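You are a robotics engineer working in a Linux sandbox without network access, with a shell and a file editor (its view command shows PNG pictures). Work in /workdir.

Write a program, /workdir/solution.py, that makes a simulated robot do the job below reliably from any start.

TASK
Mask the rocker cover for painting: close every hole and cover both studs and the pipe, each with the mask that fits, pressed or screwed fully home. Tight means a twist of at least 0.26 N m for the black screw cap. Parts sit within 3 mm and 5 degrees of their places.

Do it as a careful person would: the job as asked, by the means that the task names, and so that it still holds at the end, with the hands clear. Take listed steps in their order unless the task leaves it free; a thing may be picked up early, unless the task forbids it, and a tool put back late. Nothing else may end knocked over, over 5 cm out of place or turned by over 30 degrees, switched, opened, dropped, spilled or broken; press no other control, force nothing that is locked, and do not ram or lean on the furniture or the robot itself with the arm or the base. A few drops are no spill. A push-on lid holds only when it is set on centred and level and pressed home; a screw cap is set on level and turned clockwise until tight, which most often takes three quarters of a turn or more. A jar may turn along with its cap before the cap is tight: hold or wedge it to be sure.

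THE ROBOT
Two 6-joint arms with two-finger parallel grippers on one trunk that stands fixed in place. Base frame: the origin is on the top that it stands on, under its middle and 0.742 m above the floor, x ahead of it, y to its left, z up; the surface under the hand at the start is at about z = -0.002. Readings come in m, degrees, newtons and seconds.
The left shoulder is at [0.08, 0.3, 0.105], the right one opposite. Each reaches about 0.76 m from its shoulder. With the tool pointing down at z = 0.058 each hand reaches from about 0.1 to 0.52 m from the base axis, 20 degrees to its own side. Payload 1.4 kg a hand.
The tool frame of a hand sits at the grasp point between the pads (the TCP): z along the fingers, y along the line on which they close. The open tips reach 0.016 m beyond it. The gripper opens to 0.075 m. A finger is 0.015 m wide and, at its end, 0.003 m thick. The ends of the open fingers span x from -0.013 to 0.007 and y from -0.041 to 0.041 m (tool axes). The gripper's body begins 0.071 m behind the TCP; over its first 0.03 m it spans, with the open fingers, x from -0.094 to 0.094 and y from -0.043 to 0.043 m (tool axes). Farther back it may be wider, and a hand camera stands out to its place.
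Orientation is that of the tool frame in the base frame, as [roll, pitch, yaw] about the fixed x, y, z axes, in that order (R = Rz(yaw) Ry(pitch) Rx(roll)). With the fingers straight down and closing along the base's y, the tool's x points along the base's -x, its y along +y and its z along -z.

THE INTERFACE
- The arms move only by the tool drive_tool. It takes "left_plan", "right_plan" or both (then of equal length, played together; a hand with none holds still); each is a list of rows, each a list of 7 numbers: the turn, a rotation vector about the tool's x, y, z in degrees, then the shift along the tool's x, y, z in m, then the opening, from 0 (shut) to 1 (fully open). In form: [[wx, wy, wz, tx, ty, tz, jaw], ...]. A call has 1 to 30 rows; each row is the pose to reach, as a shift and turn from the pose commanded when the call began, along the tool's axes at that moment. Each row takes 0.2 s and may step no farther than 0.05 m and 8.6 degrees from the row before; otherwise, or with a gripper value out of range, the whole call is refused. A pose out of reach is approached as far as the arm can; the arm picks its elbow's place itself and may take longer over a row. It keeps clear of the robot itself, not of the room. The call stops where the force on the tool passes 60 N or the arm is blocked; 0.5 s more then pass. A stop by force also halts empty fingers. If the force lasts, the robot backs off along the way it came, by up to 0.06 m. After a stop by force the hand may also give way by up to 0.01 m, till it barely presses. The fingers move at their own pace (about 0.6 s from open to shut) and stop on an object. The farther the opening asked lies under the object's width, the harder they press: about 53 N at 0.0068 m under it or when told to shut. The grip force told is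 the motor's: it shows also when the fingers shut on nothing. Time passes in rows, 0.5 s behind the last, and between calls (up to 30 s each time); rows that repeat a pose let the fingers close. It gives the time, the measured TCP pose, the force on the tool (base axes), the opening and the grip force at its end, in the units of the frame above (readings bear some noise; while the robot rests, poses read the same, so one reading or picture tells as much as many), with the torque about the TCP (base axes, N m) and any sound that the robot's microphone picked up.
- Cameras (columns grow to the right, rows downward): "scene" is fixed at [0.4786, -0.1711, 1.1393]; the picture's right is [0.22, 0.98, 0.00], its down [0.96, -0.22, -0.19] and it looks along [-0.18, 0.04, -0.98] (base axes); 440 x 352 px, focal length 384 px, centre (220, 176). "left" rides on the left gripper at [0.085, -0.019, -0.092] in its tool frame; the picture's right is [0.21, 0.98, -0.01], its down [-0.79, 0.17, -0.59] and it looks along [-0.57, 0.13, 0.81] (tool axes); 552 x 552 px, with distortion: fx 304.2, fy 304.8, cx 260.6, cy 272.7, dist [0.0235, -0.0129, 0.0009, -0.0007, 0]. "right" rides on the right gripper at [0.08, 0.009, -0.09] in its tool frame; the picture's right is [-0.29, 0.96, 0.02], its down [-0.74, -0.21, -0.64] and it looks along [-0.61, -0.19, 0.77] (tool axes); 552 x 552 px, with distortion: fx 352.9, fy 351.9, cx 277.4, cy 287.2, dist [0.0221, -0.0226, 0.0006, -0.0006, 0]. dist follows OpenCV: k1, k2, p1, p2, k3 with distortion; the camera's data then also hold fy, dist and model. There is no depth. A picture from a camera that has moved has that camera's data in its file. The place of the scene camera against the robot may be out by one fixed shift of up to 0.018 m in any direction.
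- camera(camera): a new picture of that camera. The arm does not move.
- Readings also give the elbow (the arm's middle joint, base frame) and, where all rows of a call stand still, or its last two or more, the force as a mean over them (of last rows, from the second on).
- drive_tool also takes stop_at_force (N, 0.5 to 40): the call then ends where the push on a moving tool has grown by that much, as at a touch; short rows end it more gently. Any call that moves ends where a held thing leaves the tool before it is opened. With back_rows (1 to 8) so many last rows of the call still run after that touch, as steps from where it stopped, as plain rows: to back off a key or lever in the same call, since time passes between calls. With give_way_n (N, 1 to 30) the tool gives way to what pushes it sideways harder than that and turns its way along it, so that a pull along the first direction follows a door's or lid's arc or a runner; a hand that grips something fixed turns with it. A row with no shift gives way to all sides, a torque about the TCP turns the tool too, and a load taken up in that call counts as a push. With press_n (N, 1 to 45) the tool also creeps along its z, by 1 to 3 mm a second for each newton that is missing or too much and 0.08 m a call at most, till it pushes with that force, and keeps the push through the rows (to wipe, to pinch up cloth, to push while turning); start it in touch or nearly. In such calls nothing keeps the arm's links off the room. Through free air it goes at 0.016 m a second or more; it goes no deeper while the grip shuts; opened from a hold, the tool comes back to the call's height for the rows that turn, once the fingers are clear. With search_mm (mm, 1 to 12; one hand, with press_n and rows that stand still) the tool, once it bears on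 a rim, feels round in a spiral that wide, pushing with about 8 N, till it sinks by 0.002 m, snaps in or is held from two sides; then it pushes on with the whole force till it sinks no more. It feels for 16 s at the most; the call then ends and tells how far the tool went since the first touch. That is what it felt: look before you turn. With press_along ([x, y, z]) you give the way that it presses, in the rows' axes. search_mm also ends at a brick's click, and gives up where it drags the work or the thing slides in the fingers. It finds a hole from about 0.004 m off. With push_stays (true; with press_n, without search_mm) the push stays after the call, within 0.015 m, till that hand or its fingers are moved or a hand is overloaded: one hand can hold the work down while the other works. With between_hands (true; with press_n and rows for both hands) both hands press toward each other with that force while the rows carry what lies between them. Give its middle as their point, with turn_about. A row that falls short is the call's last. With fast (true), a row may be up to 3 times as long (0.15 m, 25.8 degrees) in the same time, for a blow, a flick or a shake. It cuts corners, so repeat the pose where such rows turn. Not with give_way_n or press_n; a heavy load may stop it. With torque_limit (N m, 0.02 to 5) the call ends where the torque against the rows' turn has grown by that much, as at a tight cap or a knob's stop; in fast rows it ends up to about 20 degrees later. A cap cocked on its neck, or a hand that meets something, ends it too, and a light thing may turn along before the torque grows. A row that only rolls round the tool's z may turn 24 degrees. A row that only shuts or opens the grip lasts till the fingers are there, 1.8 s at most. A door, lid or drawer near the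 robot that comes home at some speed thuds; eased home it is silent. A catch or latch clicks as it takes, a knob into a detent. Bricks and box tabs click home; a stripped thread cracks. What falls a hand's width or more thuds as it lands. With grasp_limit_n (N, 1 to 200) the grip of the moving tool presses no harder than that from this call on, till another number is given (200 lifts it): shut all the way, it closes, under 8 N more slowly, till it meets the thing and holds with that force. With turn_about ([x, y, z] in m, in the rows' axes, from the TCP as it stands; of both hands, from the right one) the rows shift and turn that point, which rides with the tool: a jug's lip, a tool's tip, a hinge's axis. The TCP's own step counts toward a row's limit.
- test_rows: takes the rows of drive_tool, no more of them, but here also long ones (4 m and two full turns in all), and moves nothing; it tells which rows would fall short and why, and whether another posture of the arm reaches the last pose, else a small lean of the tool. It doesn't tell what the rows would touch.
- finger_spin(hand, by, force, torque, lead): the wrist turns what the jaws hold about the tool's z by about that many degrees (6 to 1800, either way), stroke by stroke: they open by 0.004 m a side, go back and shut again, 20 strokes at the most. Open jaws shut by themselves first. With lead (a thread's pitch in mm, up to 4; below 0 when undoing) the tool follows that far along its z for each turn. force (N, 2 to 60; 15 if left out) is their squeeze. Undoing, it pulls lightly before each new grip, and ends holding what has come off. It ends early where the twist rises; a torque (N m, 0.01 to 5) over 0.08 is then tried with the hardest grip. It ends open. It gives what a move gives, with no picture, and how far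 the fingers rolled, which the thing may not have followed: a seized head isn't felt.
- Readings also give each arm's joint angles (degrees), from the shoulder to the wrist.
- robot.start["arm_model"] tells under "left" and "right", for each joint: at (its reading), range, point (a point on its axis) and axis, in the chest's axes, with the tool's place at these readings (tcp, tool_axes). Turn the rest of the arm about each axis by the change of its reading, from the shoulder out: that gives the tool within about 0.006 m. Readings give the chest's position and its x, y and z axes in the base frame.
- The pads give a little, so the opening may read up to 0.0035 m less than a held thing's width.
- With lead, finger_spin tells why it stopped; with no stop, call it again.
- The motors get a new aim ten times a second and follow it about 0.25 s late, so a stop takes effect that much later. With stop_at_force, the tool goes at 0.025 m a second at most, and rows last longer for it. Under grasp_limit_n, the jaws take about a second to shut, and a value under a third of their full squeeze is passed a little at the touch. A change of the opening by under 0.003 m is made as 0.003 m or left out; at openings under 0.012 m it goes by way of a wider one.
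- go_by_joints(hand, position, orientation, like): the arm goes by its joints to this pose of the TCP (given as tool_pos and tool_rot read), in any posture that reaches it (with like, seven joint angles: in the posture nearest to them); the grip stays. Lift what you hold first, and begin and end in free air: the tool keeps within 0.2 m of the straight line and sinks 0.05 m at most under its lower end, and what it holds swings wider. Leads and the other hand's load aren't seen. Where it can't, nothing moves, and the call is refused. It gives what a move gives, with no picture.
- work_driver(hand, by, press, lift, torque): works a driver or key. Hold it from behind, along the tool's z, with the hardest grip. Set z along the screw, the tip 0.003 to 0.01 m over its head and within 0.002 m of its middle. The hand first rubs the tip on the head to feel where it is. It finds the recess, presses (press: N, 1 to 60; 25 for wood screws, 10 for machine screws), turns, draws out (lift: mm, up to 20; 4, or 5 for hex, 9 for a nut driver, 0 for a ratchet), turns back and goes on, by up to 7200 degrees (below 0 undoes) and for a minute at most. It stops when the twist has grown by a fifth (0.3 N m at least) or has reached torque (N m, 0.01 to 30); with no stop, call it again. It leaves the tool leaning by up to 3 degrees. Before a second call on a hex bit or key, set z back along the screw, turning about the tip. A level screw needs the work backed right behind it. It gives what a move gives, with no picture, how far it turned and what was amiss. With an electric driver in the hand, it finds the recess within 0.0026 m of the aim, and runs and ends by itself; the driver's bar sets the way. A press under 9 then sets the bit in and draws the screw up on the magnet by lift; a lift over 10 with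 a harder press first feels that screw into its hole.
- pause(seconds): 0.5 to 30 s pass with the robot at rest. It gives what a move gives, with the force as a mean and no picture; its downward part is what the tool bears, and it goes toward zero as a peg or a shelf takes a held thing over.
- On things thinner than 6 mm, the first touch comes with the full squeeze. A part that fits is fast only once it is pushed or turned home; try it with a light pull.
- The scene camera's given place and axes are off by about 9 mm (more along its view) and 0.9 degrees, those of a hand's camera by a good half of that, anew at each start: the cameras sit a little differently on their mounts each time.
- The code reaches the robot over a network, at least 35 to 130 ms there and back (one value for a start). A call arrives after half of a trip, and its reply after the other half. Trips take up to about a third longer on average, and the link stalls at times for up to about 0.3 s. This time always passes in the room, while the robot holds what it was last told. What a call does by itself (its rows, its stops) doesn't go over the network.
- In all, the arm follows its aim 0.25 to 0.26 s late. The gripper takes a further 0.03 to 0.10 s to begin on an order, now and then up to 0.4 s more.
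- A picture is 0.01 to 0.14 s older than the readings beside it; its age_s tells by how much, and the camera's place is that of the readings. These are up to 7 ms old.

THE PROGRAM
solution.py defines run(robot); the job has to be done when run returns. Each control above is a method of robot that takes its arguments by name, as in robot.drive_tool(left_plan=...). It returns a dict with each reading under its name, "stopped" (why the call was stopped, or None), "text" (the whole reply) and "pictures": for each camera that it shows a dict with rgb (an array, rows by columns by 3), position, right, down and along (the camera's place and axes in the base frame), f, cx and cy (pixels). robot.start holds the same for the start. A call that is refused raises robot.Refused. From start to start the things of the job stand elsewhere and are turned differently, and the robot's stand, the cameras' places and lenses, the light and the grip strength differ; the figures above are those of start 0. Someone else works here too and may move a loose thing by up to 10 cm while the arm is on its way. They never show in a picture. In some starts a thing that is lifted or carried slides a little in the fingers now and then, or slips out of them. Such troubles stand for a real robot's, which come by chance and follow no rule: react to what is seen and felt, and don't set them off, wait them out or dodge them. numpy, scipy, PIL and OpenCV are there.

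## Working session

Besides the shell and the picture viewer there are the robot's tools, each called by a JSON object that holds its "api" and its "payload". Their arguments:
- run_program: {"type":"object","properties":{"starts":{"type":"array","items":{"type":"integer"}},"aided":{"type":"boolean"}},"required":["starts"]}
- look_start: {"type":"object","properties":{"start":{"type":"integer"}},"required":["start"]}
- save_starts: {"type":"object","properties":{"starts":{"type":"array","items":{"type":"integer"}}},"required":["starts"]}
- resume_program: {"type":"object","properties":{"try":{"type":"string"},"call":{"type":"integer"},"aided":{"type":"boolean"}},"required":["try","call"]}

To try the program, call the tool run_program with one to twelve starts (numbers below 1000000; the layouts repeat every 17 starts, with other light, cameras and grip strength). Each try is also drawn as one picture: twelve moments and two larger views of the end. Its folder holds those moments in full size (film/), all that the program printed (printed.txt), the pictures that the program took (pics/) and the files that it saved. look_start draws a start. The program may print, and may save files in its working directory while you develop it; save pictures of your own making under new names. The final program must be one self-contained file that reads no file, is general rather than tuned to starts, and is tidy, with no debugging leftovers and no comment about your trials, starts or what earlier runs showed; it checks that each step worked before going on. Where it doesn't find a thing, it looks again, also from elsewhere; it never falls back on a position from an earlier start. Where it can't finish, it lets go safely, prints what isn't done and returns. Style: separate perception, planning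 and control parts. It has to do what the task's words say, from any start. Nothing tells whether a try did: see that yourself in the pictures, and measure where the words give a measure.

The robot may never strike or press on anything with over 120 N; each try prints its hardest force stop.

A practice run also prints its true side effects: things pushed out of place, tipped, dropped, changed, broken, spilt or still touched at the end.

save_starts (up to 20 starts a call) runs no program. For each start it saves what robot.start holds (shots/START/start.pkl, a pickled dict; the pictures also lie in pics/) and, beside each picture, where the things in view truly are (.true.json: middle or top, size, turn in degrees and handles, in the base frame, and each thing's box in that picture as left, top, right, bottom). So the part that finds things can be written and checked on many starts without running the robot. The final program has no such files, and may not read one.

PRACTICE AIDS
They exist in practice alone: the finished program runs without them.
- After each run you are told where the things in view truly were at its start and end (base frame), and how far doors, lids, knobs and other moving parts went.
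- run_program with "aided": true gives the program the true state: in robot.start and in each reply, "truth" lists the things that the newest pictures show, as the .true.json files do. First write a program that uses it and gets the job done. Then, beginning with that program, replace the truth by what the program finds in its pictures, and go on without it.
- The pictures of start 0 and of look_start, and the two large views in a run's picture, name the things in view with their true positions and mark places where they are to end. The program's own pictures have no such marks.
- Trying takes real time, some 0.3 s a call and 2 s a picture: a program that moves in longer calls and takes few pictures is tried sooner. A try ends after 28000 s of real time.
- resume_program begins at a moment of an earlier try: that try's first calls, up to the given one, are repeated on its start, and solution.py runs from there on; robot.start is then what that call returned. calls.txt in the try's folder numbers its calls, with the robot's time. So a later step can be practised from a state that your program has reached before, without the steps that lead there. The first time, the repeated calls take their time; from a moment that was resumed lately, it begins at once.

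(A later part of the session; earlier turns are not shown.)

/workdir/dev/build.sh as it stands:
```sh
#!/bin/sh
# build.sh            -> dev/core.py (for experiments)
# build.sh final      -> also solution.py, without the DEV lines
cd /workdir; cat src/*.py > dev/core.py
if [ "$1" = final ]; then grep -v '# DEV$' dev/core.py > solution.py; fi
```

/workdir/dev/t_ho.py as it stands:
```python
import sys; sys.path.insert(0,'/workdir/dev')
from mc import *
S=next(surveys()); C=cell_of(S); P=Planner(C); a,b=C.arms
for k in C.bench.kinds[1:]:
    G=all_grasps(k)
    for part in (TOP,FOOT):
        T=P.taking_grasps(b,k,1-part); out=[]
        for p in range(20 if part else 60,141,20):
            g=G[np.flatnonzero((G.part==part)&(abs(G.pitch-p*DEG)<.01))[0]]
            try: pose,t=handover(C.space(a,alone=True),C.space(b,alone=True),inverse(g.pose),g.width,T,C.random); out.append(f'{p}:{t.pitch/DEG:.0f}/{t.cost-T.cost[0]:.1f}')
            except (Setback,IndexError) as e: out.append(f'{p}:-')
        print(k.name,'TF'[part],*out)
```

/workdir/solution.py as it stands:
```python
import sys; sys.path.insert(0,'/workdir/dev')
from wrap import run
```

```bash
cd /workdir && cat src/40_control.py src/50_task.py
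```

```text
# ======================================================================================
# Control
# ======================================================================================

class Stopped(Setback):
    """The robot ended a move early."""


class Arm:
    """Drives one arm. It keeps count of the commanded joint angles, since the soft joints
    rest short of them, and learns by how much they do so in each direction."""

    ROW_SHIFT, ROW_TURN, ROWS_PER_CALL = 45 * MM, 8 * DEG, 21
    SETTLING_ROWS = 3

    def __init__(self, robot, readings, hand):
        self.robot, self.readings, self.hand = robot, readings, hand
        self.root, self.heard = ARM_ROOTS[hand], ""
        self.model = ArmModel(self.root, inverse(self.read_pose) @ reported_pose(self.picture()))
        self.aim, self.jaw = self.q, self.opening
        self.play = np.outer([-1, 1], [0.35, 1.1, 0.8, 0.6, 0.8, 0.75]) * DEG
        self.correction = np.eye(4)
        self.load, self.held, self.width = None, None, 0.0
        self.team, self.barred, self.pace = [self], [], 1.0

    # Readings

    def reading(self, name):
        return np.array(self.readings[f"{self.hand}_{name}"], float)

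    @property
    def read_pose(self):
        rotation = Rotation.from_euler("xyz", self.reading("tool_rot"), degrees=True)
        return to_pose(np.r_[self.reading("tool_pos"), rotation.as_rotvec()])

    @property
    def q(self):
        """The joints' angles; the tool's pose tells them more finely, where it leaves no doubt."""
        side = INWARD[self.hand]
        angles = (np.delete(self.reading("joint angles"), 2) - [0, 0, 0, 0, 90, 0]) * [side, 1, 1, 1, side, side] * DEG
        solved = solve_joints(inverse(self.root) @ self.read_pose)
        return solved if np.abs(solved - angles).max() < 0.5 * DEG else angles

    @property
    def opening(self):
        return float(self.reading("opening"))

    @property
    def is_gripping(self):
        return self.opening > 3 * MM and self.reading("gripper_force") > 0.7

    @property
    def has_snapped(self):
        """Whether a mask has been heard to go home, and not to come out again."""
        return self.heard.rfind("snap") > self.heard.rfind("pop")

    @property
    def tool(self):
        """The tool's true pose, as far as it is known."""
        return self.model.tool(self.q, self.aim - self.q) @ self.correction

    def joints(self, tool):
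        return self.model.joints(tool @ inverse(self.correction), self.aim - self.q)

    def picture(self):
        return self.note(self.robot.camera(camera=self.hand))["pictures"][self.hand]

    # Moves

    def plan(self, aims):
        """Rows for these commanded angles, as drive_tool takes them."""
        twists = to_twist(inverse(forward(self.aim)) @ forward(np.array(aims)))
        rows = np.c_[twists[:, 3:] / DEG, twists[:, :3], np.full(len(aims), min(self.jaw / FULL_OPENING, 1.0))]
        return {f"{self.hand}_plan": rows.tolist()}

    def steps(self, aims, pace):
        """Commanded angles, one for each row, that lead through these postures."""
        rows = [self.aim]
        for aim in aims:
            if not np.isfinite(aim).all():
                raise Setback("out of reach")
            aim = np.clip(aim, JOINT_LOW, JOINT_HIGH)
            poses = forward(np.linspace(rows[-1], aim, 21))
            twists = to_twist(inverse(poses[:-1]) @ poses[1:]) * 20 / pace
            count = max(norm(twists[:, :3]).max() / self.ROW_SHIFT, norm(twists[:, 3:]).max() / self.ROW_TURN)
            rows += list(np.linspace(rows[-1], aim, int(count) + 2)[1:])
        return rows[1:]

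    def can_travel(self, postures, onward):
        """Whether the robot's own guard lets the arm through these postures, and on to the further ones."""
        rows = self.steps(self.led_through(postures), 1.0)
        rows = rows[::-1][::1 + len(rows) // 28][::-1] + [self.led_through([postures[-1], q])[-1] for q in onward]
        text = self.note(self.robot.test_rows(**self.plan(rows)))["text"]
        if "would meet" in text: trace("test", text[text.index("(") + 1:][:75])  # DEV
        return "would meet" not in text

    def command(self, aims, pace=1.0, rest=SETTLING_ROWS, **options):
        """Send the commanded angles through these postures."""
        rows = self.steps(aims, pace)
        rows += ([self.aim] + rows)[-1:] * rest
        for batch in np.array_split(rows, 1 + (len(rows) - 1) // self.ROWS_PER_CALL):
            reply = self.note(self.robot.drive_tool(**self.plan(batch), **options))
            self.aim = batch[-1]
            if reply["stopped"] or "out of reach" in reply["text"]:
                trace("stopped", reply["stopped"], [line for line in reply["text"].split("\n") if "reach" in line])  # DEV
                for arm in self.team:
                    arm.regain_aim()
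                raise Stopped(reply["stopped"] or "the arm fell short")

    def note(self, reply):
        self.readings.update(reply)
        self.heard += str(reply.get("heard") or "")
        return reply

    def regain_aim(self):
        """After a stop the commanded pose is unknown: command the present one anew."""
        self.aim = self.q
        try:
            self.note(self.robot.go_by_joints(
                hand=self.hand, position=self.reading("tool_pos").tolist(),
                orientation=self.reading("tool_rot").tolist(), like=self.reading("joint angles").tolist()))
        except self.robot.Refused as refusal:
            print(f"The {self.hand} arm keeps its aim: {refusal}")

    def led(self, goal):
        """Commanded angles that bring the joints to `goal` in spite of their play."""
        change = goal - self.q
        return np.where(np.abs(change) < 0.04 * DEG, self.aim, goal + np.where(change > 0, self.play[1], self.play[0]))

    def led_through(self, postures):
        """Commanded angles for a series of postures. Before a single move the play is taken up, to keep it straight."""
        if len(postures) == 1:
            return self.led(postures[0]) - np.outer([0.9, 0.0], postures[0] - self.q)
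        return postures + np.where(postures[-1] > postures[-2], self.play[1], self.play[0])

    def travel(self, postures, pace=1.0):
        """Go through postures in free air and come to rest in the last."""
        before = ([self.q] + list(postures))[-2]
        self.command(self.led_through(postures), pace)
        if np.abs(self.aim - self.q).max() > 4 * DEG:
            trace("lag", (self.aim - self.q) / DEG, self.reading("contact_force"))  # DEV
            self.regain_aim()
            return
        moved = np.outer([-1, 1], self.q - before) > 0.15 * DEG
        self.play = np.where(moved, 0.6 * self.play + 0.4 * np.clip(self.aim - self.q, -2.5 * DEG, 2.5 * DEG), self.play)

    def reach(self, tool, tolerance=np.inf, pace=0.5):
        """Move to a near pose, and again while the tool is farther from it than the tolerance."""
        for _ in range(3):
            self.travel([self.joints(tool)], pace)
            if norm((self.tool - tool)[:3, 3]) < tolerance:
                break

    def place_of(self, point):
        return apply(self.tool, point[None])[0]

    def trim(self, point, target, axis, tolerance):
        """Bring a point of the tool onto a line by the two light wrist joints."""
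        across = np.linalg.svd(axis[None])[2][1:]
        for attempt in range(8):
            miss = across @ (target - self.place_of(point))
            if norm(miss) < tolerance * (1 + attempt / 8):
                return
            change = np.zeros(6)
            change[3:5] = np.linalg.lstsq(across @ jacobian(self.q, point)[:3, 3:5], miss, rcond=0.1)[0]
            lead = np.clip(np.sign(change) * (self.aim - self.q), 0.45 * DEG, 1.2 * DEG)
            aim = self.q + np.clip(0.9 * change, -4 * DEG, 4 * DEG) + np.sign(change) * lead
            self.command([np.where(np.abs(change) > 2.2 * tolerance, aim, self.aim)], rest=1)

    def lower(self, point, level):
        """Move a point of the tool down to a level or until it is held up.

        Only the shoulder turns, so that the other joints stick and the aim sideways is kept."""
        for step in range(5):
            before, aim = self.q, self.aim.copy()
            angle = (level - self.place_of(point)[2]) / jacobian(before, point)[2, 1]
            if angle < 0.3 * DEG:
                return
            aim[1] = max(aim[1], before[1] + self.play[1, 1]) + np.clip(angle, 0.7 * DEG, (1.1 if step else 1.6) * DEG)
            self.command([aim], 0.15, rest=1)
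            if step and self.q[1] - before[1] < 0.45 * DEG:
                return

    def raised(self, tool, height):
        """A pose above this one, as upright as the arm's reach allows."""
        axis = np.cross(unit(tool[:3, 3] - self.model.base()[:3, 3]), UP)
        for lean in np.array([0, 3, 6, 10, 15, 25]) * DEG:
            goal = shift(z=height) @ turned_about(tool, tool[:3, 3], axis * lean)
            if joint_room(self.joints(goal)) > 0.5 * DEG:
                return goal
        return shift(z=height) @ tool

    def rise(self, height):
        self.reach(self.raised(self.tool, height))

    def relax(self):
        """Take the strain out of the joints."""
        with contextlib.suppress(Stopped):
            self.command([self.q], 0.5, rest=1)

    def set_jaw(self, opening):
        self.jaw = opening
        self.command([], rest=5)

    def grip(self, width, is_soft=False):
        """Close the fingers; returns whether they may hold something this wide.

        A soft thing hardly resists, so they close on it in two steps and only part of the way."""
        self.width = width
        if not is_soft:
            self.set_jaw(0.0)
            return self.is_gripping and width - 5 * MM < self.opening < width + 2 * MM
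        for opening in (width + 0.5 * MM, 0.72 * width):
            with contextlib.suppress(Stopped):
                self.set_jaw(opening)
        return self.opening < width + 2 * MM

    def release(self):
        self.load = None
        self.set_jaw(max(self.width + 2 * FINGER_GAP, self.opening + FINGER_GAP))


class Cell:
    """Both arms and the cameras: moves clear of what is known, and looks that add to it."""

    def __init__(self, robot):
        self.robot, self.random = robot, np.random.default_rng(0)
        readings = dict(robot.start)
        self.arms = [Arm(robot, readings, hand) for hand in HANDS]
        for arm in self.arms:
            arm.team = self.arms
        self.calibration = self.bench = self.scene_pose = None
        self.rough_blocks = [block(shift(0.33), 0.14, 0.48, 0.08), block(shift(0.3), 0.45, 0.85, 0.05)]
        self.greys = {}

    def other(self, arm):
        return self.arms[arm is self.arms[0]]

    # Moving

    def space(self, arm, without=(), alone=False):
        blocks = self.bench.blocks(without) if self.bench else self.rough_blocks + stand_blocks(ARM_ROOTS.values())
        load = np.zeros((0, 4)) if arm.load is None or alone else moved_balls(arm.held, arm.load.balls)
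        other = self.other(arm)
        return Space(arm.model, blocks, [] if alone else self.space(other, alone=True).balls(other.q, other.opening), load, arm.barred)

    def go(self, arm, q, *onward):
        """Travel to a posture from which the arm can go onward; the other arm makes way if it must."""
        opening, other = max(arm.jaw, arm.opening), self.other(arm)
        space = self.space(arm)
        if other.load is None and ball_gaps(space.balls(np.linspace(arm.q, q, 12)[3:], opening), space.other).min() < 80 * MM:
            self.park(other)
        self.travel(arm, q, *onward)

    def travel(self, arm, q, *onward):
        """An arm that has once met something on its way goes slowly from then on."""
        arm.correction = np.eye(4)
        routes = self.space(arm).routes(arm.q, q, max(arm.jaw, arm.opening), self.random)
        route = next((route for route in itertools.islice(routes, 8) if arm.can_travel(route, onward)), None)
        if route is None:
            arm.barred.append(q)
            raise Barred("no free way")
        try:
            arm.travel(route, arm.pace)
        except Stopped as stop:
            if "force" in str(stop):
                arm.pace = 0.3
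            if "held thing" not in str(stop):
                arm.barred.append(q)
            raise

    def approach(self, arm, start, tool, opening=None):
        """Travel to the start of a short move to a tool pose. Empty fingers open as wide as there is room."""
        q = arm.model.joints(np.array([start, tool]))
        if not np.isfinite(q).all():
            raise Setback("out of reach")
        if opening is not None:
            wider = [each for each in (40 * MM, 55 * MM) if self.space(arm).clearance(q[:1], each) > 5 * MM]
            arm.jaw = max([opening, *wider])
        self.go(arm, *q)

    def park(self, arm, outward=20):
        q = np.array([-outward * INWARD[arm.hand], -20, 88, 70, 0, 0]) * DEG
        if np.abs(q - arm.q).max() > 5 * DEG:
            self.travel(arm, q)

    def park_both(self, outward):
        for arm in self.arms:
            with contextlib.suppress(Setback):
                self.park(arm, outward)

    def go_viewing(self, point, distances, elevations, without=()):
        """Send the handier arm to the nearest posture that shows a point; returns that arm."""
        arms = sorted(self.arms, key=lambda arm: abs(norm((point - arm.model.base()[:3, 3])[:2]) - 0.27))
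        for stretch, arm in itertools.product((0.0, 0.1, 0.3), arms):
            space = self.space(arm, without, alone=True)
            q = viewpoints(space, point, FULL_OPENING, self.random, np.add(distances, [0, stretch]),
                           np.minimum(np.add(elevations, [-40 * stretch, 100 * stretch]), 88))
            eyes = (arm.model.tool(q) @ arm.model.mount())[:, :3, 3]
            cost = np.abs(q - arm.q) @ [1, 1, 1, 0.5, 0.5, 0.5] + 10 * norm(eyes - point)
            cost += space.bar_cost(q) + reading_doubt(q) / (1.5 * MM)
            cost += np.where(self.space(arm, alone=True).clearance(q, FULL_OPENING) > 15 * MM, 0, np.inf)
            if np.isfinite(cost).any():
                arm.jaw = FULL_OPENING
                self.go(arm, q[cost.argmin()])
                return arm
        raise Setback("no place to look from")

    def get_clear(self, arm):
        """Draw a hand back from whatever it is near."""
        if arm.load is None and arm.is_gripping:
            arm.release()
        space = self.space(arm)
        if ball_gaps(space.balls(arm.q, arm.opening), space.other) < 15 * MM:
            arm.reach(arm.tool @ shift(z=-25 * MM))
        elif space.clearance(arm.q[None], arm.opening) < 8 * MM:
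            arm.rise(APPROACH)

    # Looking

    def hide_arm(self, view, arm, border):
        solids = [apply(arm.tool, solid) for solid in gripper_solids(arm.opening)]
        if norm(view.eye - (arm.tool @ arm.model.mount())[:3, 3]) > 0.03:
            ball = lathe((550, -850), (1000, 0), (550, 850), count=8)
            solids += [centre[:3] + ball * centre[3] for centre in self.space(arm, alone=True).balls(arm.q, arm.opening)[-15:]]
        view.hide([solid for solid in solids if (apply(inverse(view.pose), solid)[:, 2] > 0.01).all()], border)

    def sight_cover(self, view, rims):
        """Lines of sight to the cover's holes in a view whose pose is only roughly known."""
        for pose, pairing in match_pattern(view, rims, COVER_HOLES * self.calibration.scale, 12 * MM, 0.25):
            misfit = to_twist(inverse(self.calibration.cover) @ pose)
            if np.sum(pairing >= 0) >= 3 and norm(misfit[:2]) < 0.1 and abs(misfit[5]) < 15 * DEG:
                sights = sight_holes(view, rims, self.calibration.holes, pairing, pose_spread(20, 4 if view.eye[2] < 0.6 else 0.9))
                return sights if np.isfinite(sights[:, 0]).sum() >= 4 else None
        return None

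    def take_in(self, camera, view, rims):
        grey = self.bench.cover_grey(view)
        if grey is not None:
            self.greys.setdefault(camera, []).append(grey[:2])
            view.grey[2] = grey[2]
        view.grey[:2] = np.median(self.greys.get(camera, [view.grey[:2]]), 0)
        if all(arm.load is None for arm in self.arms):
            self.bench.note_boards(view, rims)
            self.bench.note_masks(view)
        return view

    def look(self, arm, past_other_hand=False):
        """A picture from a hand. The cover's open holes in it tell where the hand truly is."""
        view, calibration, doubt = View(arm.picture()), self.calibration, reading_doubt(arm.q)
        view.pose, view.doubt = arm.tool @ arm.model.mount(), view.doubt + doubt
        for each in [arm] if past_other_hand else self.arms:
            self.hide_arm(view, each, 3)
        rims, holes = find_rims(view), calibration.holes
        if len(rims):
            centres, suits = rims_on_levels(view, rims, holes)
            misses = np.where(suits, norm(centres - holes[:, :3]), np.inf)
            pairing = np.where(misses.min(0) < 7 * MM + doubt, misses.argmin(0), -1)
            sights = sight_holes(view, rims, holes, pairing, pose_spread(1.2 + doubt / (2 * MM), 0.25))
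            if np.isfinite(sights).any():
                if doubt < 1 * MM:
                    calibration.add_view(arm.hand, arm.q, arm.aim - arm.q, view, sights)
                    calibration.fit_arm(arm.hand)
                arm.correction = inverse(arm.model.tool(arm.q, arm.aim - arm.q)) @ view.pose @ inverse(arm.model.mount())
                view.slack = 0.3 * MM
        return self.take_in(arm.hand, view, rims)

    def scene_view(self):
        return View(self.robot.camera(camera="scene")["pictures"]["scene"])

    def look_over_scene(self):
        view = self.scene_view()
        if self.scene_pose is None and self.sight_cover(view, find_rims(view)) is not None:
            self.scene_pose = view.pose
        view.pose, view.doubt = (view.pose, 35 * MM) if self.scene_pose is None else (self.scene_pose, 6 * MM)
        for arm in self.arms:
            self.hide_arm(view, arm, 3)
        return self.take_in("scene", view, find_rims(view))

    def look_from_above(self, outward):
        self.park_both(outward)
        self.look_over_scene()

    def look_around(self, point):
        self.look(self.go_viewing(point + (self.bench.floor_under(point, 0.04) + 0.04) * UP, (0.27, 0.33), (60, 88)))

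    def look_at_boards(self):
        """The boards stand beyond the cover's ends."""
        for side in (-1, 1):
            point = self.bench.on_cover(340 * side)[:3, 3]
            places = [pose[:3, 3] for pose, _ in self.bench.boards if norm(pose[:3, 3] - point) < 0.25]
            self.look_around((places + [point])[0])

    def searches(self):
        """Looks, as a method and its argument, that go over the whole bench."""
        spots = np.array(list(itertools.product((0.05, 0.25, 0.47), np.linspace(-0.6, 0.6, 7), [0.0])))
        spots = spots[block_distances(self.bench.stand[2:], spots)[0].min(1) > 0.03]
        spots = spots[np.argsort(norm(spots - self.bench.cover[:3, 3]))]
        for outward in (80, 20, 130):
            yield self.look_from_above, outward
        for spot in spots:
            yield self.look_around, spot

    # Getting to know the place

    def find_cover(self):
        def views():
            for outward in (80, 20, 130):
                self.park_both(outward)
                yield self.scene_view()
            for y in (-0.1, 0.1, -0.25, 0.25, 0.0, -0.18, 0.18, -0.35, 0.35):
                with contextlib.suppress(Setback):
                    yield View(self.go_viewing(np.array([0.33, y, 0.1]), (0.27, 0.35), (50, 85)).picture())

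        for view in views():
            for pose, pairing in match_pattern(view, find_rims(view), COVER_HOLES, 9 * MM, 0.2)[:1]:
                if np.sum(pairing >= 0) >= 5 and pairing[4:8].max() >= 0:
                    return pose
        raise Setback("the rocker cover is not to be seen")

    def calibrate(self):
        """Look at the cover from many postures to learn the arms' errors and the size of the things."""
        cover = self.find_cover()
        self.rough_blocks[0] = block(cover, 0.21, 0.1, 0.08)
        calibration = self.calibration = Calibration({arm.hand: arm.model for arm in self.arms}, cover, 1.0)
        taken = []
        for arm in self.arms:
            arm.jaw, views = FULL_OPENING, []
            middle = cover[:3, 3] + [0, -0.02 * INWARD[arm.hand], 0.09]
            for count in (11, 5, 5, 5):
                if len(calibration.records[arm.hand]) < 9:
                    postures = viewpoints(self.space(arm), middle, arm.jaw, self.random, (0.17, 0.3), (35, 85), 35 * MM)
                    for q in varied_tour(postures[reading_doubt(postures) == 0], arm.q, count):
                        with contextlib.suppress(Setback):
                            self.go(arm, q)
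                        views.append(View(arm.picture()))
                        sights = self.sight_cover(views[-1], find_rims(views[-1]))
                        if sights is not None:
                            calibration.add_view(arm.hand, arm.q, arm.aim - arm.q, views[-1], sights)
                            taken.append((arm, arm.q, views[-1]))
            tips = (FINGER_APEX + [0, arm.opening / 2, 0]) * [[1, -1, 1], [1, 1, 1]]
            lines = apply(inverse(arm.model.mount()), np.stack([tips, tips - 0.02 * UP], 1))
            pixels = find_fingertips(views, views[0].to_pixels(lines))
            if pixels is not None:
                calibration.fingertips[arm.hand] = tips, views[0].to_local(pixels)[:, :2]
            self.park_both(80)
        calibration.fit_all()
        self.bench = Bench(cover, calibration.scale, [arm.model.base() for arm in self.arms])
        self.look_over_scene()
        for arm, q, view in taken:
            view.pose = arm.model.tool(q) @ arm.model.mount()
            view.hide([apply(arm.model.tool(q), solid) for solid in gripper_solids(arm.opening)], 6)
            self.hide_arm(view, self.other(arm), 3)
            self.take_in(arm.hand, view, find_rims(view))
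```

```bash
cd /workdir && cat src/55_job.py; cat dev/wrap.py
```

```text
class Handler:
    """Picks masks up, passes them from hand to hand and sets them down."""

    def __init__(self, cell, planner):
        self.cell, self.bench, self.planner = cell, cell.bench, planner

    def examine(self, arm, mask):
        """Fit the mask's pose to a new picture and to the last one of it. With each try, less is asked of the fit."""
        fit = self.bench.refit(mask, self.cell.look(arm))
        if min(fit.overlap, fit.merit - 0.25) < max(0.85 - 0.1 * mask.failures, 0.55):
            mask.oddness += max(2.2 - 2 * fit.overlap, 0.5)
            mask.pose = None
            raise Setback("there is no such mask where it seemed to be")
        if not self.bench.open_seats(mask.kind, self.bench.masks):
            raise Setback("it is not needed")

    def see_held(self, arm, is_pushed=False):
        """How the mask sits in the fingers by a new picture, or as before if that is unclear.

        A soft cap may give too little to be felt; it counts as held while it is seen there."""
        view = self.cell.look(arm, past_other_hand=True)
        view.slack = 0.05 * MM
        fit = fit_held(arm.load, view, arm.tool, arm.held, arm.opening, is_pushed)
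        if not arm.is_gripping and (arm.load.plug or fit.overlap < 0.6):
            self.note_loss(arm)
            raise Setback("it has slipped out of the fingers")
        return inverse(arm.tool) @ fit.pose if fit.overlap > 0.6 else arm.held

    def note_loss(self, arm):
        """Open the empty fingers, and look where their mask has gone."""
        point = arm.place_of(PAD_MIDDLE)
        point[2] = self.bench.floor_under(point)
        self.bench.masks.append(Mask(arm.load, point + 10 * MM * UP, point[2], 40 * MM, 0.0))
        arm.release()
        self.cell.get_clear(arm)
        self.cell.look(arm)
        self.cell.look_over_scene()

    def close_on(self, arm, kind, pose, grasp):
        """From in front of a mask, move the fingers round it, again if one of them catches, and grip."""
        tool, start = pose @ grasp.pose, arm.q
        pad = apply(tool, PAD_MIDDLE[None])[0]
        arm.jaw = grasp.opening
        for _ in range(2):
            arm.reach(tool @ shift(z=-18 * MM))
            arm.trim(PAD_MIDDLE, pad, tool[:3, 2], 2 * MM)
            arm.reach(tool, 2 * MM)
            if norm(arm.place_of(PAD_MIDDLE) - pad) < 6 * MM:
                break
        arm.trim(PAD_MIDDLE, pad, tool[:3, 2], 1 * MM)
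        held = inverse(arm.tool) @ pose
        miss = apply(inverse(arm.tool), pad[None])[0] - PAD_MIDDLE
        is_held = arm.grip(grasp.width, not kind.plug)
        trace("grip", miss / MM, grasp.width / MM, arm.opening / MM, arm.reading("gripper_force"))  # DEV
        if not is_held:
            arm.barred.append(start)
            arm.set_jaw(max(grasp.opening, arm.opening + FINGER_GAP))
            arm.reach(tool @ shift(z=-APPROACH))
            raise Setback("the fingers did not close on it as planned")
        arm.load, arm.held = kind, shift(y=-miss[1]) @ held

    def pick(self, mask):
        cell = self.cell
        mask.patches = []
        self.examine(cell.go_viewing(mask.point, (0.16, 0.26), (38, 65), (mask,)), mask)
        for _ in range(4):
            planned = mask.settled
            cost, arm, grasp = self.planner.pick(mask.kind, planned, (mask,))
            if arm is None:
                raise Setback("no way to grip it")
            trace("plan", arm.hand, cost, grasp.part, grasp.opening / MM, grasp.pitch / DEG, (arm.model.joints(planned @ grasp.pose) / DEG).astype(int))  # DEV
            cell.approach(arm, planned @ grasp.pose @ shift(z=-APPROACH), planned @ grasp.pose, grasp.opening)
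            self.examine(arm, mask)
            pose = nearest_alike(mask.kind, mask.pose, planned)
            change = to_twist(inverse(planned @ grasp.pose) @ pose @ grasp.pose)
            in_reach = joint_room(arm.joints(pose @ grasp.pose @ shift(z=np.array([0, -18 * MM])))).min() > 0.5 * DEG
            if norm(change[:3]) < 8 * MM and norm(change[3:]) < 8 * DEG and in_reach:
                self.close_on(arm, mask.kind, pose, grasp)
                self.bench.masks.remove(mask)
                arm.rise(45 * MM)
                return
        raise Setback("its pose stays unclear")

    def hand_over(self, giver, pose, grasp):
        """Offer the held mask at a pose, and take it with the other hand."""
        cell, kind = self.cell, giver.load
        taker = cell.other(giver)
        cell.go(giver, giver.model.joints(pose @ inverse(giver.held)))
        taker.jaw = 55 * MM
        cell.approach(taker, pose @ grasp.pose @ shift(z=-APPROACH), pose @ grasp.pose)
        trace("handover", pose[:3, 3] / MM, (giver.q / DEG).astype(int), (taker.q / DEG).astype(int), grasp.pitch / DEG)  # DEV
        giver.held = self.see_held(giver)
        expected = giver.tool @ giver.held
        view = cell.look(taker, past_other_hand=True)
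        view.slack = 0.05 * MM
        doubt = 2 * MM + (reading_doubt(giver.q) + reading_doubt(taker.q)) / 2
        patch = Patch(view, kind, apply(expected, kind.middle[None])[0], 3 * doubt)
        shape, spread = held_shape(kind, giver.held, giver.opening), pose_spread(doubt / MM, 1.5)
        fit = fit_pose(shape, [patch], expected, near_to(expected, expected @ shift(*kind.middle), spread))
        trace("offered", kind, shape, fit, [patch], (fit.pose - expected)[:3, 3] / MM)  # DEV
        if fit.overlap < 0.4 or angle_between(fit.pose[:3, 2], pose[:3, 2]) > 15 * DEG:
            raise Setback("it is not offered as planned")
        self.close_on(taker, kind, nearest_alike(kind, fit.pose, pose), replace(grasp, opening=grasp.opening + FINGER_GAP))
        giver.release()
        giver.reach(giver.tool @ shift(z=-APPROACH))
        taker.reach(taker.tool @ shift(z=-20 * MM))

    def set_down(self, arm):
        tool, kind = self.planner.resting_place(arm), arm.load
        self.cell.approach(arm, shift(z=APPROACH) @ tool, tool)
        arm.reach(shift(z=6 * MM) @ tool)
        arm.lower(np.zeros(3), tool[2, 3] - 5 * MM)
        self.bench.masks.append(Mask(kind, apply(arm.tool @ arm.held, kind.middle[None])[0], 0.0, 8 * MM, 0.0))
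        trace("set down", kind.name, self.bench.masks[-1].point / MM)  # DEV
        arm.relax()
        arm.release()
        arm.rise(APPROACH)


class Fitter:
    """Puts held masks into their seats and makes them fast."""

    # Where to try for the seat, along and across the tool's x; the camera tells the first less well.
    SEARCH = MM * np.array([(0, 0), (0, 0), (1, 0), (-1, 0), (0, 1), (0, -1), (2, 0), (-2, 0),
                            (1.2, 1), (-1.2, -1), (1.2, -1), (-1.2, 1), (3, 0), (-3, 0)])
    # Pushes as force and sideways wiggle, in newtons.
    STRAIGHT_PUSHES = [(force, 0) for force in (13, 20, 27, 34, 41, PRESS_FORCE, PRESS_FORCE)]
    PLUG_PUSHES = [(6, 3), (12, 4), *STRAIGHT_PUSHES[1:], (20, 7), (27, 9), (34, 9), *STRAIGHT_PUSHES[-3:]]
    CAP_PUSHES = [(4, 2), (4, 2)]
    TIGHT_TORQUE = 0.45

    def __init__(self, cell, planner, handler):
        self.cell, self.planner, self.handler = cell, planner, handler

    def bring_over(self, arm):
        """Carry the mask over a seat, and again if it has slipped on the way."""
        for _ in range(3):
            seat, home = self.planner.seat(arm)
            if home is None:
                break
            before, tool = arm.held, home @ inverse(arm.held)
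            self.cell.approach(arm, shift(z=seat.kind.depth + HOVER) @ tool, tool)
            arm.held = self.handler.see_held(arm)
            if angle_between(before[:3, 2], arm.held[:3, 2]) < 4 * DEG:
                return seat, home
        raise Setback("it can't be brought over a seat")

    def try_entry(self, arm, seat, home, nudge):
        """Set the mask's end down on its seat; returns how far it sinks in."""
        kind = seat.kind
        tip, tool = apply(arm.held, kind.tip[None])[0], home @ inverse(arm.held)
        target = apply(seat.mouth, kind.tip[None])[0] + nudge @ unit(tool[:3, :2].T * [1, 1, 0])
        arm.reach(shift(z=kind.depth + 6 * MM) @ tool)
        arm.trim(tip, target, jacobian(arm.q, tip)[:3, 1], 0.5 * MM)
        arm.lower(tip, target[2] - 11 * MM)
        held = self.handler.see_held(arm, is_pushed=True)
        arm.held = arm.held if kind.is_screwed else held
        trace("entry", seat, arm, nudge / MM)  # DEV
        return self.depth_in(arm, seat)

    @staticmethod
    def depth_in(arm, seat):
        return seat.point[2] - apply(arm.tool @ arm.held, seat.kind.tip[None])[0, 2]

    def insert(self, arm):
        """Put the held mask into a seat, press it as far as the grip allows and let go."""
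        seat, home = self.bring_over(arm)
        seat.spin += to_twist(inverse(seat.home) @ home)[5]
        seat.failures += 1
        arm.heard = ""
        try:
            (self.set_on if seat.kind.is_screwed else self.feel_in)(arm, seat, home)
        except Setback:
            if not arm.has_snapped:
                raise
        seat.is_taken, seat.seen = True, home
        arm.relax()
        with self.listening(arm, seat):
            arm.release()
            arm.rise(APPROACH)
        self.inspect(arm, seat)

    @staticmethod
    @contextlib.contextmanager
    def listening(arm, seat):
        """However the steps within end, the sounds tell whether the seat's mask is fast."""
        try:
            yield
        finally:
            seat.is_fast = arm.has_snapped

    def set_on(self, arm, seat, home):
        """A screw cap sinks only a little into its neck, so it is first set on the rim to gauge its height."""
        axis, rim = arm.held[:3, 2], np.inf
        for nudge in np.r_[[(0, 4 * MM)], self.SEARCH]:
            depth = self.try_entry(arm, seat, home, nudge)
            if depth > rim + 2.3 * MM:
                return
            rim = min(rim, depth)
            self.draw_back(arm, 5 * MM, axis)
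        raise Setback("it does not find its seat")

    def feel_in(self, arm, seat, home):
        """Try one place after another until the mask sinks in."""
        axis, enough = arm.held[:3, 2], (3.0 if seat.kind.plug else 6.5) * MM
        for nudge in self.SEARCH:
            depth = self.try_entry(arm, seat, home, nudge)
            if not arm.has_snapped and depth < enough:
                self.settle_depth(arm, depth)
                enough = 2.5 * MM
            elif self.push_in(arm, seat, home):
                return
            self.draw_back(arm, max(depth, 0) + 4 * MM, axis)
        raise Setback("it does not find its seat")

    def draw_back(self, arm, height, axis):
        """Lift the mask off its seat, and see that it still has this axis in the fingers."""
        arm.rise(height)
        held = self.handler.see_held(arm)
        if angle_between(axis, held[:3, 2]) > 10 * DEG:
            arm.held = held
            raise Setback("it has turned in the fingers")

    @staticmethod
    def settle_depth(arm, depth):
        """The mask rests on the rim: that tells how far from the camera it is."""
        sight = (arm.tool @ arm.held @ shift(*arm.load.middle) - arm.tool @ arm.model.mount())[:3, 3]
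        arm.held = shift(*(sight * (depth - 0.5 * MM) / min(sight[2], -0.5 * norm(sight))) @ arm.tool[:3, :3]) @ arm.held

    def push_in(self, arm, seat, home):
        """Push a mask on that seems to have entered; returns whether it has."""
        kind = seat.kind
        tool, tip = home @ inverse(arm.held), apply(arm.held, kind.tip[None])[0]
        self.press(arm, tool, tip, self.PLUG_PUSHES if kind.plug else self.CAP_PUSHES)
        if arm.has_snapped:
            return True
        arm.held = self.handler.see_held(arm, is_pushed=True)
        return self.depth_in(arm, seat) > 0.35 * kind.depth

    @staticmethod
    def press(arm, tool, point, pushes):
        """Give these pushes, each with a wiggle that frees caught edges, until the mask snaps home."""
        with contextlib.suppress(Stopped):
            for force, wiggle in itertools.takewhile(lambda _: not arm.has_snapped, pushes):
                q = arm.joints(shift(z=arm.tool[2, 3] - tool[2, 3]) @ tool)
                force = min(force, press_limit(q, point))
                aims = [press_aim(q, point, force, wiggle * way, 0.1 * wiggle * way[0]) for way in circle(1, 4) if wiggle]
                arm.command([*aims, press_aim(q, point, force)], 0.6, rest=1)
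                trace("press", force, (arm.tool - tool)[2, 3] / MM, arm.heard)  # DEV
        arm.command([arm.joints(shift(z=arm.tool[2, 3] - tool[2, 3]) @ tool)], 0.6)

    def inspect(self, arm, seat):
        """Look how a mask sits in its seat. One that is fast is never taken out again."""
        view = self.cell.look(arm)
        fit = fit_seated(seat.kind, view, seat.home)
        seat.seen = fit.pose
        if seat.kind.is_screwed and seat.height > 3 * MM:
            seat.is_fast = False
        if not seat.is_fast and (fit.overlap < 0.55 or seat.tilt > (8 if seat.kind.plug else 12) * DEG):
            self.cell.bench.unseat(seat)
            self.cell.bench.note_masks(view)
            raise Setback("it does not sit straight in its seat")

    def make_fast(self, seat):
        arm = self.screw(seat) if seat.kind.is_screwed else self.press_from_above(seat)
        arm.jaw = 50 * MM
        arm.rise(APPROACH)
        self.inspect(arm, seat)

    def press_from_above(self, seat):
        cell = self.cell
        _, tool, touch, arm = min(((*pressing(cell.space(arm, (seat,), alone=True), seat, arm.q), arm) for arm in cell.arms),
                                  key=lambda option: option[0])
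        if tool is None:
            raise Setback("no way to press it")
        arm.jaw, arm.heard = 0.0, ""
        cell.approach(arm, shift(z=seat.kind.depth + HOVER) @ tool, tool)
        self.inspect(arm, seat)
        top = apply(tool, touch[None])[0]
        with self.listening(arm, seat):
            arm.reach(shift(z=seat.height + 6 * MM) @ tool)
            arm.trim(touch, top + seat.height * UP, jacobian(arm.q, touch)[:3, 1], 0.8 * MM)
            arm.lower(touch, top[2] - 4 * MM)
            self.press(arm, shift(*(arm.place_of(touch) - top)[:2]) @ tool, touch, self.STRAIGHT_PUSHES)
            arm.rise(8 * MM)
        return arm

    def screw(self, seat):
        """Turn the cap clockwise, stroke by stroke, until the twist has grown well beyond tight."""
        cell, torques, turned = self.cell, [0.05], 0.0
        arm = max(cell.arms, key=lambda arm: screwing(cell.space(arm, (seat,), alone=True), seat)[2])
        arm.width = seat.kind.holds[0].widths[0][1]
        while not seat.is_fast:
            tool, stroke, _ = screwing(cell.space(arm, (seat,), alone=True), seat)
            if stroke == 0 or turned > 7 * np.pi:
                raise Setback("it can't be turned tight")
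            arm.jaw = arm.width + 3 * FINGER_GAP
            cell.approach(arm, arm.raised(tool, 30 * MM), tool)
            self.inspect(arm, seat)
            tool = shift(z=np.clip(seat.height, 0, 7 * MM) + 1 * MM) @ tool
            self.grip_bar(arm, tool)
            turned += self.turn_cap(arm, seat, tool, stroke, torques)
            arm.relax()
            arm.release()
            arm.rise(22 * MM)
        return arm

    def turn_cap(self, arm, seat, tool, stroke, torques):
        """One stroke, in steps that shorten as the twist grows over that of the free cap; returns its angle."""
        axis, spin = apply(inverse(tool), seat.point[None])[0], seat.spin
        angle, step = 0.0, 3 * DEG
        while angle < stroke and not seat.is_fast:
            angle = min(angle + step, stroke)
            goal = turned_about(shift(z=arm.tool[2, 3] - tool[2, 3]) @ tool, seat.point, -angle * UP)
            arm.command([press_aim(arm.joints(goal), axis, 6.0)], rest=0)
            seat.spin = spin - angle + to_twist(arm.tool @ inverse(goal))[5]
            torque = arm.reading("wrist_torque")[2]
            twist = torque - max(np.median(torques), 0)
            torques.append(min(torque, 0.3))
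            trace("screw", angle / DEG, torque, arm.heard) if twist > 0.06 or angle == stroke else 0  # DEV
            seat.is_fast = twist > self.TIGHT_TORQUE
            step = 3 * DEG if twist > 0.1 else min(2 * step, (7.5 if seat.height < 2.5 * MM else 15) * DEG)
        return angle

    @staticmethod
    def grip_bar(arm, tool):
        for lift in (0.0, 3 * MM):
            arm.reach(shift(z=lift) @ tool, 2.5 * MM)
            arm.trim(PAD_MIDDLE, apply(tool, PAD_MIDDLE[None])[0], UP, 1.5 * MM)
            if arm.grip(arm.width):
                return
            arm.release()
        raise Setback("the fingers did not close on its bar")


# ======================================================================================
# The job
# ======================================================================================

class Job:
    """Takes the masks one by one, and gets over setbacks by looking again and planning anew."""

    def __init__(self, cell):
        self.cell, self.bench = cell, cell.bench
        self.planner = Planner(cell)
        self.handler = Handler(cell, self.planner)
        self.fitter = Fitter(cell, self.planner, self.handler)

    def attempt(self, name, step, *arguments):
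        """Run a step, planning anew where a way is barred. After a setback, bring the hands into free air."""
        for plans_left in reversed(range(10)):
            try:
                step(*arguments)
                return True
            except (Setback, self.cell.robot.Refused) as setback:
                trace("SETBACK", name, setback)  # DEV
                if not (plans_left and isinstance(setback, Barred)):
                    print(f"{name}: {setback}")
                    break
        for arm in self.cell.arms:
            with contextlib.suppress(Setback, self.cell.robot.Refused):
                self.cell.get_clear(arm)
        return False

    def advance(self, arm):
        """Take the held mask one step on its way."""
        arm.held = self.handler.see_held(arm)
        part, pitch = grip_of(arm.load, arm.held)
        if part == TOP and abs(pitch) < SIDEWAYS:
            if self.planner.seat(arm)[1] is not None:
                return self.fitter.insert(arm)
        elif plan := self.planner.handover(arm):
            return self.handler.hand_over(arm, *plan)
        return self.handler.set_down(arm)

    def deliver(self):
        """Empty the hands: into a seat if it can be done, and else onto the bench."""
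        steps = [self.advance] * 6 + [self.handler.set_down] * 6 + [Arm.release] * 2
        while steps and any(arm.load for arm in self.cell.arms):
            arm = next(arm for arm in self.cell.arms if arm.load)
            del steps[:1 if self.attempt(arm.load.name, steps[0], arm) else 2]

    def secure(self, seat):
        """Make a mask fast that has been put in. If it stays high, it is to be taken out again."""
        for _ in range(3):
            if seat.is_taken and not seat.is_fast:
                self.attempt(seat.kind.name, self.fitter.make_fast, seat)
        if seat.is_taken and not seat.is_fast and seat.height > 4 * MM and seat.failures < 4:
            self.bench.unseat(seat)

    def next_mask(self, patience):
        colours = {seat.kind.colour for seat in self.bench.seats if seat.is_wanted}
        masks = [mask for mask in self.bench.masks if mask.kind.colour in colours and mask.oddness + 0.5 * mask.failures < patience]
        return min(masks, key=lambda mask: (self.bench.kinds.index(mask.kind), mask.oddness + mask.failures), default=None)

    def work(self):
        """Fit masks until all seats are taken; the longer the search, the less likely ones are tried."""
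        searches, patience = self.cell.searches(), LIKELY
        for _ in range(90):
            wanted = [seat for seat in self.bench.seats if seat.is_wanted]
            if not wanted:
                return
            mask = self.next_mask(patience)
            if mask is None:
                search = next(searches, None)
                if search is None:
                    return
                trace("search", search[1])  # DEV
                self.attempt("search", *search)
                patience += 0.1
                continue
            mask.failures += 1
            trace("next", mask.kind.name, mask.point / MM, mask.oddness, mask.failures)  # DEV
            self.attempt(mask.kind.name, self.handler.pick, mask)
            self.deliver()
            for seat in wanted:
                self.secure(seat)
            if any(seat.is_taken for seat in wanted):
                searches, patience = self.cell.searches(), LIKELY

    def report(self):
        for seat in self.bench.seats:
            if not seat.is_fast:
                state = "is not fully home" if seat.is_taken else "is not fitted"
                print(f"Not done: the {seat.kind.name} at x = {seat.point[0]:.2f}, y = {seat.point[1]:.2f} {state}.")
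        if all(seat.is_fast for seat in self.bench.seats):
            print("All masks are home.")


def run(robot):
    cell = Cell(robot)
    try:
        cell.calibrate()
    except (Setback, robot.Refused) as setback:
        print(f"Not done: no mask is fitted, since {setback}.")
        return
    job = Job(cell)
    job.attempt("boards", cell.look_at_boards)
    job.work()
    for arm in cell.arms:
        job.attempt("parking", cell.park, arm, 80)
    job.report()
# the job with tracing, and a verdict from the truth
import sys; sys.path.insert(0,'/workdir/dev')
from lab import *
import core,cases,shutil
def world(R,B):
    t0=R.fixed['rocker cover']; return B.cover@inverse(shift(*t0['centre'][:2],R.fixed['mask board']['foot_top_z'][0])@turn('z',t0['yaw']*DEG))
def run(robot):
    shutil.copy('/workdir/dev/core.py','core_used.py')
    R=Log(robot); T=Tracer(R); cases.record(R,T); S={}
    init=core.Cell.__init__
    def init2(C,*a): init(C,*a); S['C']=T.cell=C
    core.Cell.__init__=init2
    core.print=lambda *a:trace('PRINT',*a) if a[0].startswith(('Not done','All','The')) else 0
    R.cap=2200
    try: core.run(R)
    except End: trace('CAPPED')
    except Exception: trace('CRASH',traceback.format_exc()[-1200:])
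    try:
        R.cap=1e9; C=S['C']; B=C.bench; seen=[]; t=T.now()
        if R.truth:
            R.camera(camera='scene'); seen+=R.truth
            for x in (-90,90):
                with contextlib.suppress(core.Setback): C.look_around(B.on_cover(x)[:3,3]); seen+=R.truth
            W=world(R,B); out=[]; bad=0
            for seat in B.seats:
                mid=apply(seat.home,seat.kind.middle[None])[0]
                d,tilt=min([(apply(W,np.array([t['centre']]))[0]-mid,t['tilt']) for t in seen if t['name']==seat.kind.name],key=lambda e:norm(e[0]),default=(np.ones(3),0))
                ok=norm(d[:2])<.004 and abs(d[2])<.0022 and tilt<5; bad+=not ok
                out.append(seat.kind.name[:3]+(f'{d[2]/MM:+.1f}' if norm(d)<.03 else '-')+(f'/{tilt:.0f}' if tilt>2 and norm(d)<.03 else '')+'!'*(not ok)+'?'*(not seat.is_fast))
            trace('VERDICT',bad,f't={t:.0f}',' '.join(out))
            for arm in C.arms: C.park(arm,80)
    except Exception: trace('CRASH2',traceback.format_exc()[-600:])
    T.close()
```

```bash
cd /workdir && sh dev/build.sh && (time timeout 550 python3 dev/mc.py 0 1 6 7 12 2>&1 | tail -60)
```

```text
0 
1 yel[64, -40]t99: inf 4rF
7 yel[46, -59]t99: 12rT 3rF
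12 yel[28, -1]t99: 
6 
real	0m19.271s
user	0m18.530s
sys	0m0.144s
```

```bash
cd /workdir && cat dev/mc.py | head -70; cat solution.py; (time timeout 300 python3 dev/t_ho.py 2>&1 | tail -20)
```

```text
# mc.py [layouts] : can the planner pick every mask of each layout?
import sys; sys.path.insert(0,'/workdir/dev')
from survey import *
TRACE[0]=lambda *a:0
class Fake:
    def __init__(s,n): s.start=pickle.load(open(f'/workdir/shots/{n}/start.pkl','rb'))
    def camera(s,camera): return {'pictures':s.start['pictures']}
def cell_of(S):
    C=Cell(Fake(S['start'])); B=C.bench=S['B']
    for a,b in zip(C.arms,S['bases']): a.model.root=b
    B.boards=[(shift(*p[:2])@turn('z',y*DEG),0) for p,y in S['TB']]
    T=[]
    for t in [t for _,L in S['truths'] for t in L]+old.truth(S['start']):
        if not any(o['name']==t['name'] and norm(np.subtract(o['centre'],t['centre'])[:2])<0.03 for o in T): T.append(t)
    dy=to_twist(B.cover)[5]-[t for t in T if t['name']=='rocker cover'][0]['yaw']*DEG
    T=[t for t in T if t['name'] not in('rocker cover','mask board')]
    for t,(name,p) in zip(T,S['T']):
        k=[k for k in B.kinds if k.name==name][0]; m=Mask(k,p,B.floor_under(p),0,0)
        R=turn('z',t['yaw']*DEG+dy)@turn('y' if name[0]=='o' else AX,t['tilt']*DEG*(1 if name[0]=='o' else SG))
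        m.set_pose(shift(*p)@R@shift(*-k.middle)); m.tilt=t['tilt']; B.masks.append(m)
    return C
AX,SG='x',1
if __name__=='__main__':
    seen=set()
    for S in surveys():
        l=S['start']%17
        if l in seen or (sys.argv[1:] and str(l) not in sys.argv[1:]): continue
        seen.add(l); C=cell_of(S); P=Planner(C); out=[]
        for m in [m for m in C.bench.masks if m.tilt>10]:
            res=[]
            for a in ((0,) if m.tilt<10 or m.kind.is_keyed else (90+52,90-52)):
                keep=m.pose; m.pose=turned_about(m.pose,m.point,UP*a*DEG); pose=m.settled; m.pose=keep
                if a and free_distance(C.bench.blocks((m,)),apply(pose,m.kind.points)+[0,0,.002]).min()<-.001 and m.tilt==99: continue
                c,arm,g=P.pick(m.kind,pose,(m,)); res.append((c,f"{c:.0f}{arm.hand[0]+'TFE'[g.part] if arm else ''}"))
            if not res or max(res)[0]>9: out.append(f"{m.kind.name[:3]}{(m.point[:2]*100).round().astype(int).tolist()}t{m.tilt}: "+' '.join(r[1] for r in res))
        print(l,'; '.join(out),flush=True)
import sys; sys.path.insert(0,'/workdir/dev')
from wrap import run
Traceback (most recent call last):
  File "/workdir/dev/t_ho.py", line 10, in <module>
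    try: pose,t=handover(C.space(a,alone=True),C.space(b,alone=True),inverse(g.pose),g.width,T,C.random); out.append(f'{p}:{t.pitch/DEG:.0f}/{t.cost-T.cost[0]:.1f}')
                ^^^^^^^^
NameError: name 'handover' is not defined. Did you mean: 'Handler'?
real	0m0.443s
user	0m0.604s
sys	0m0.046s
```

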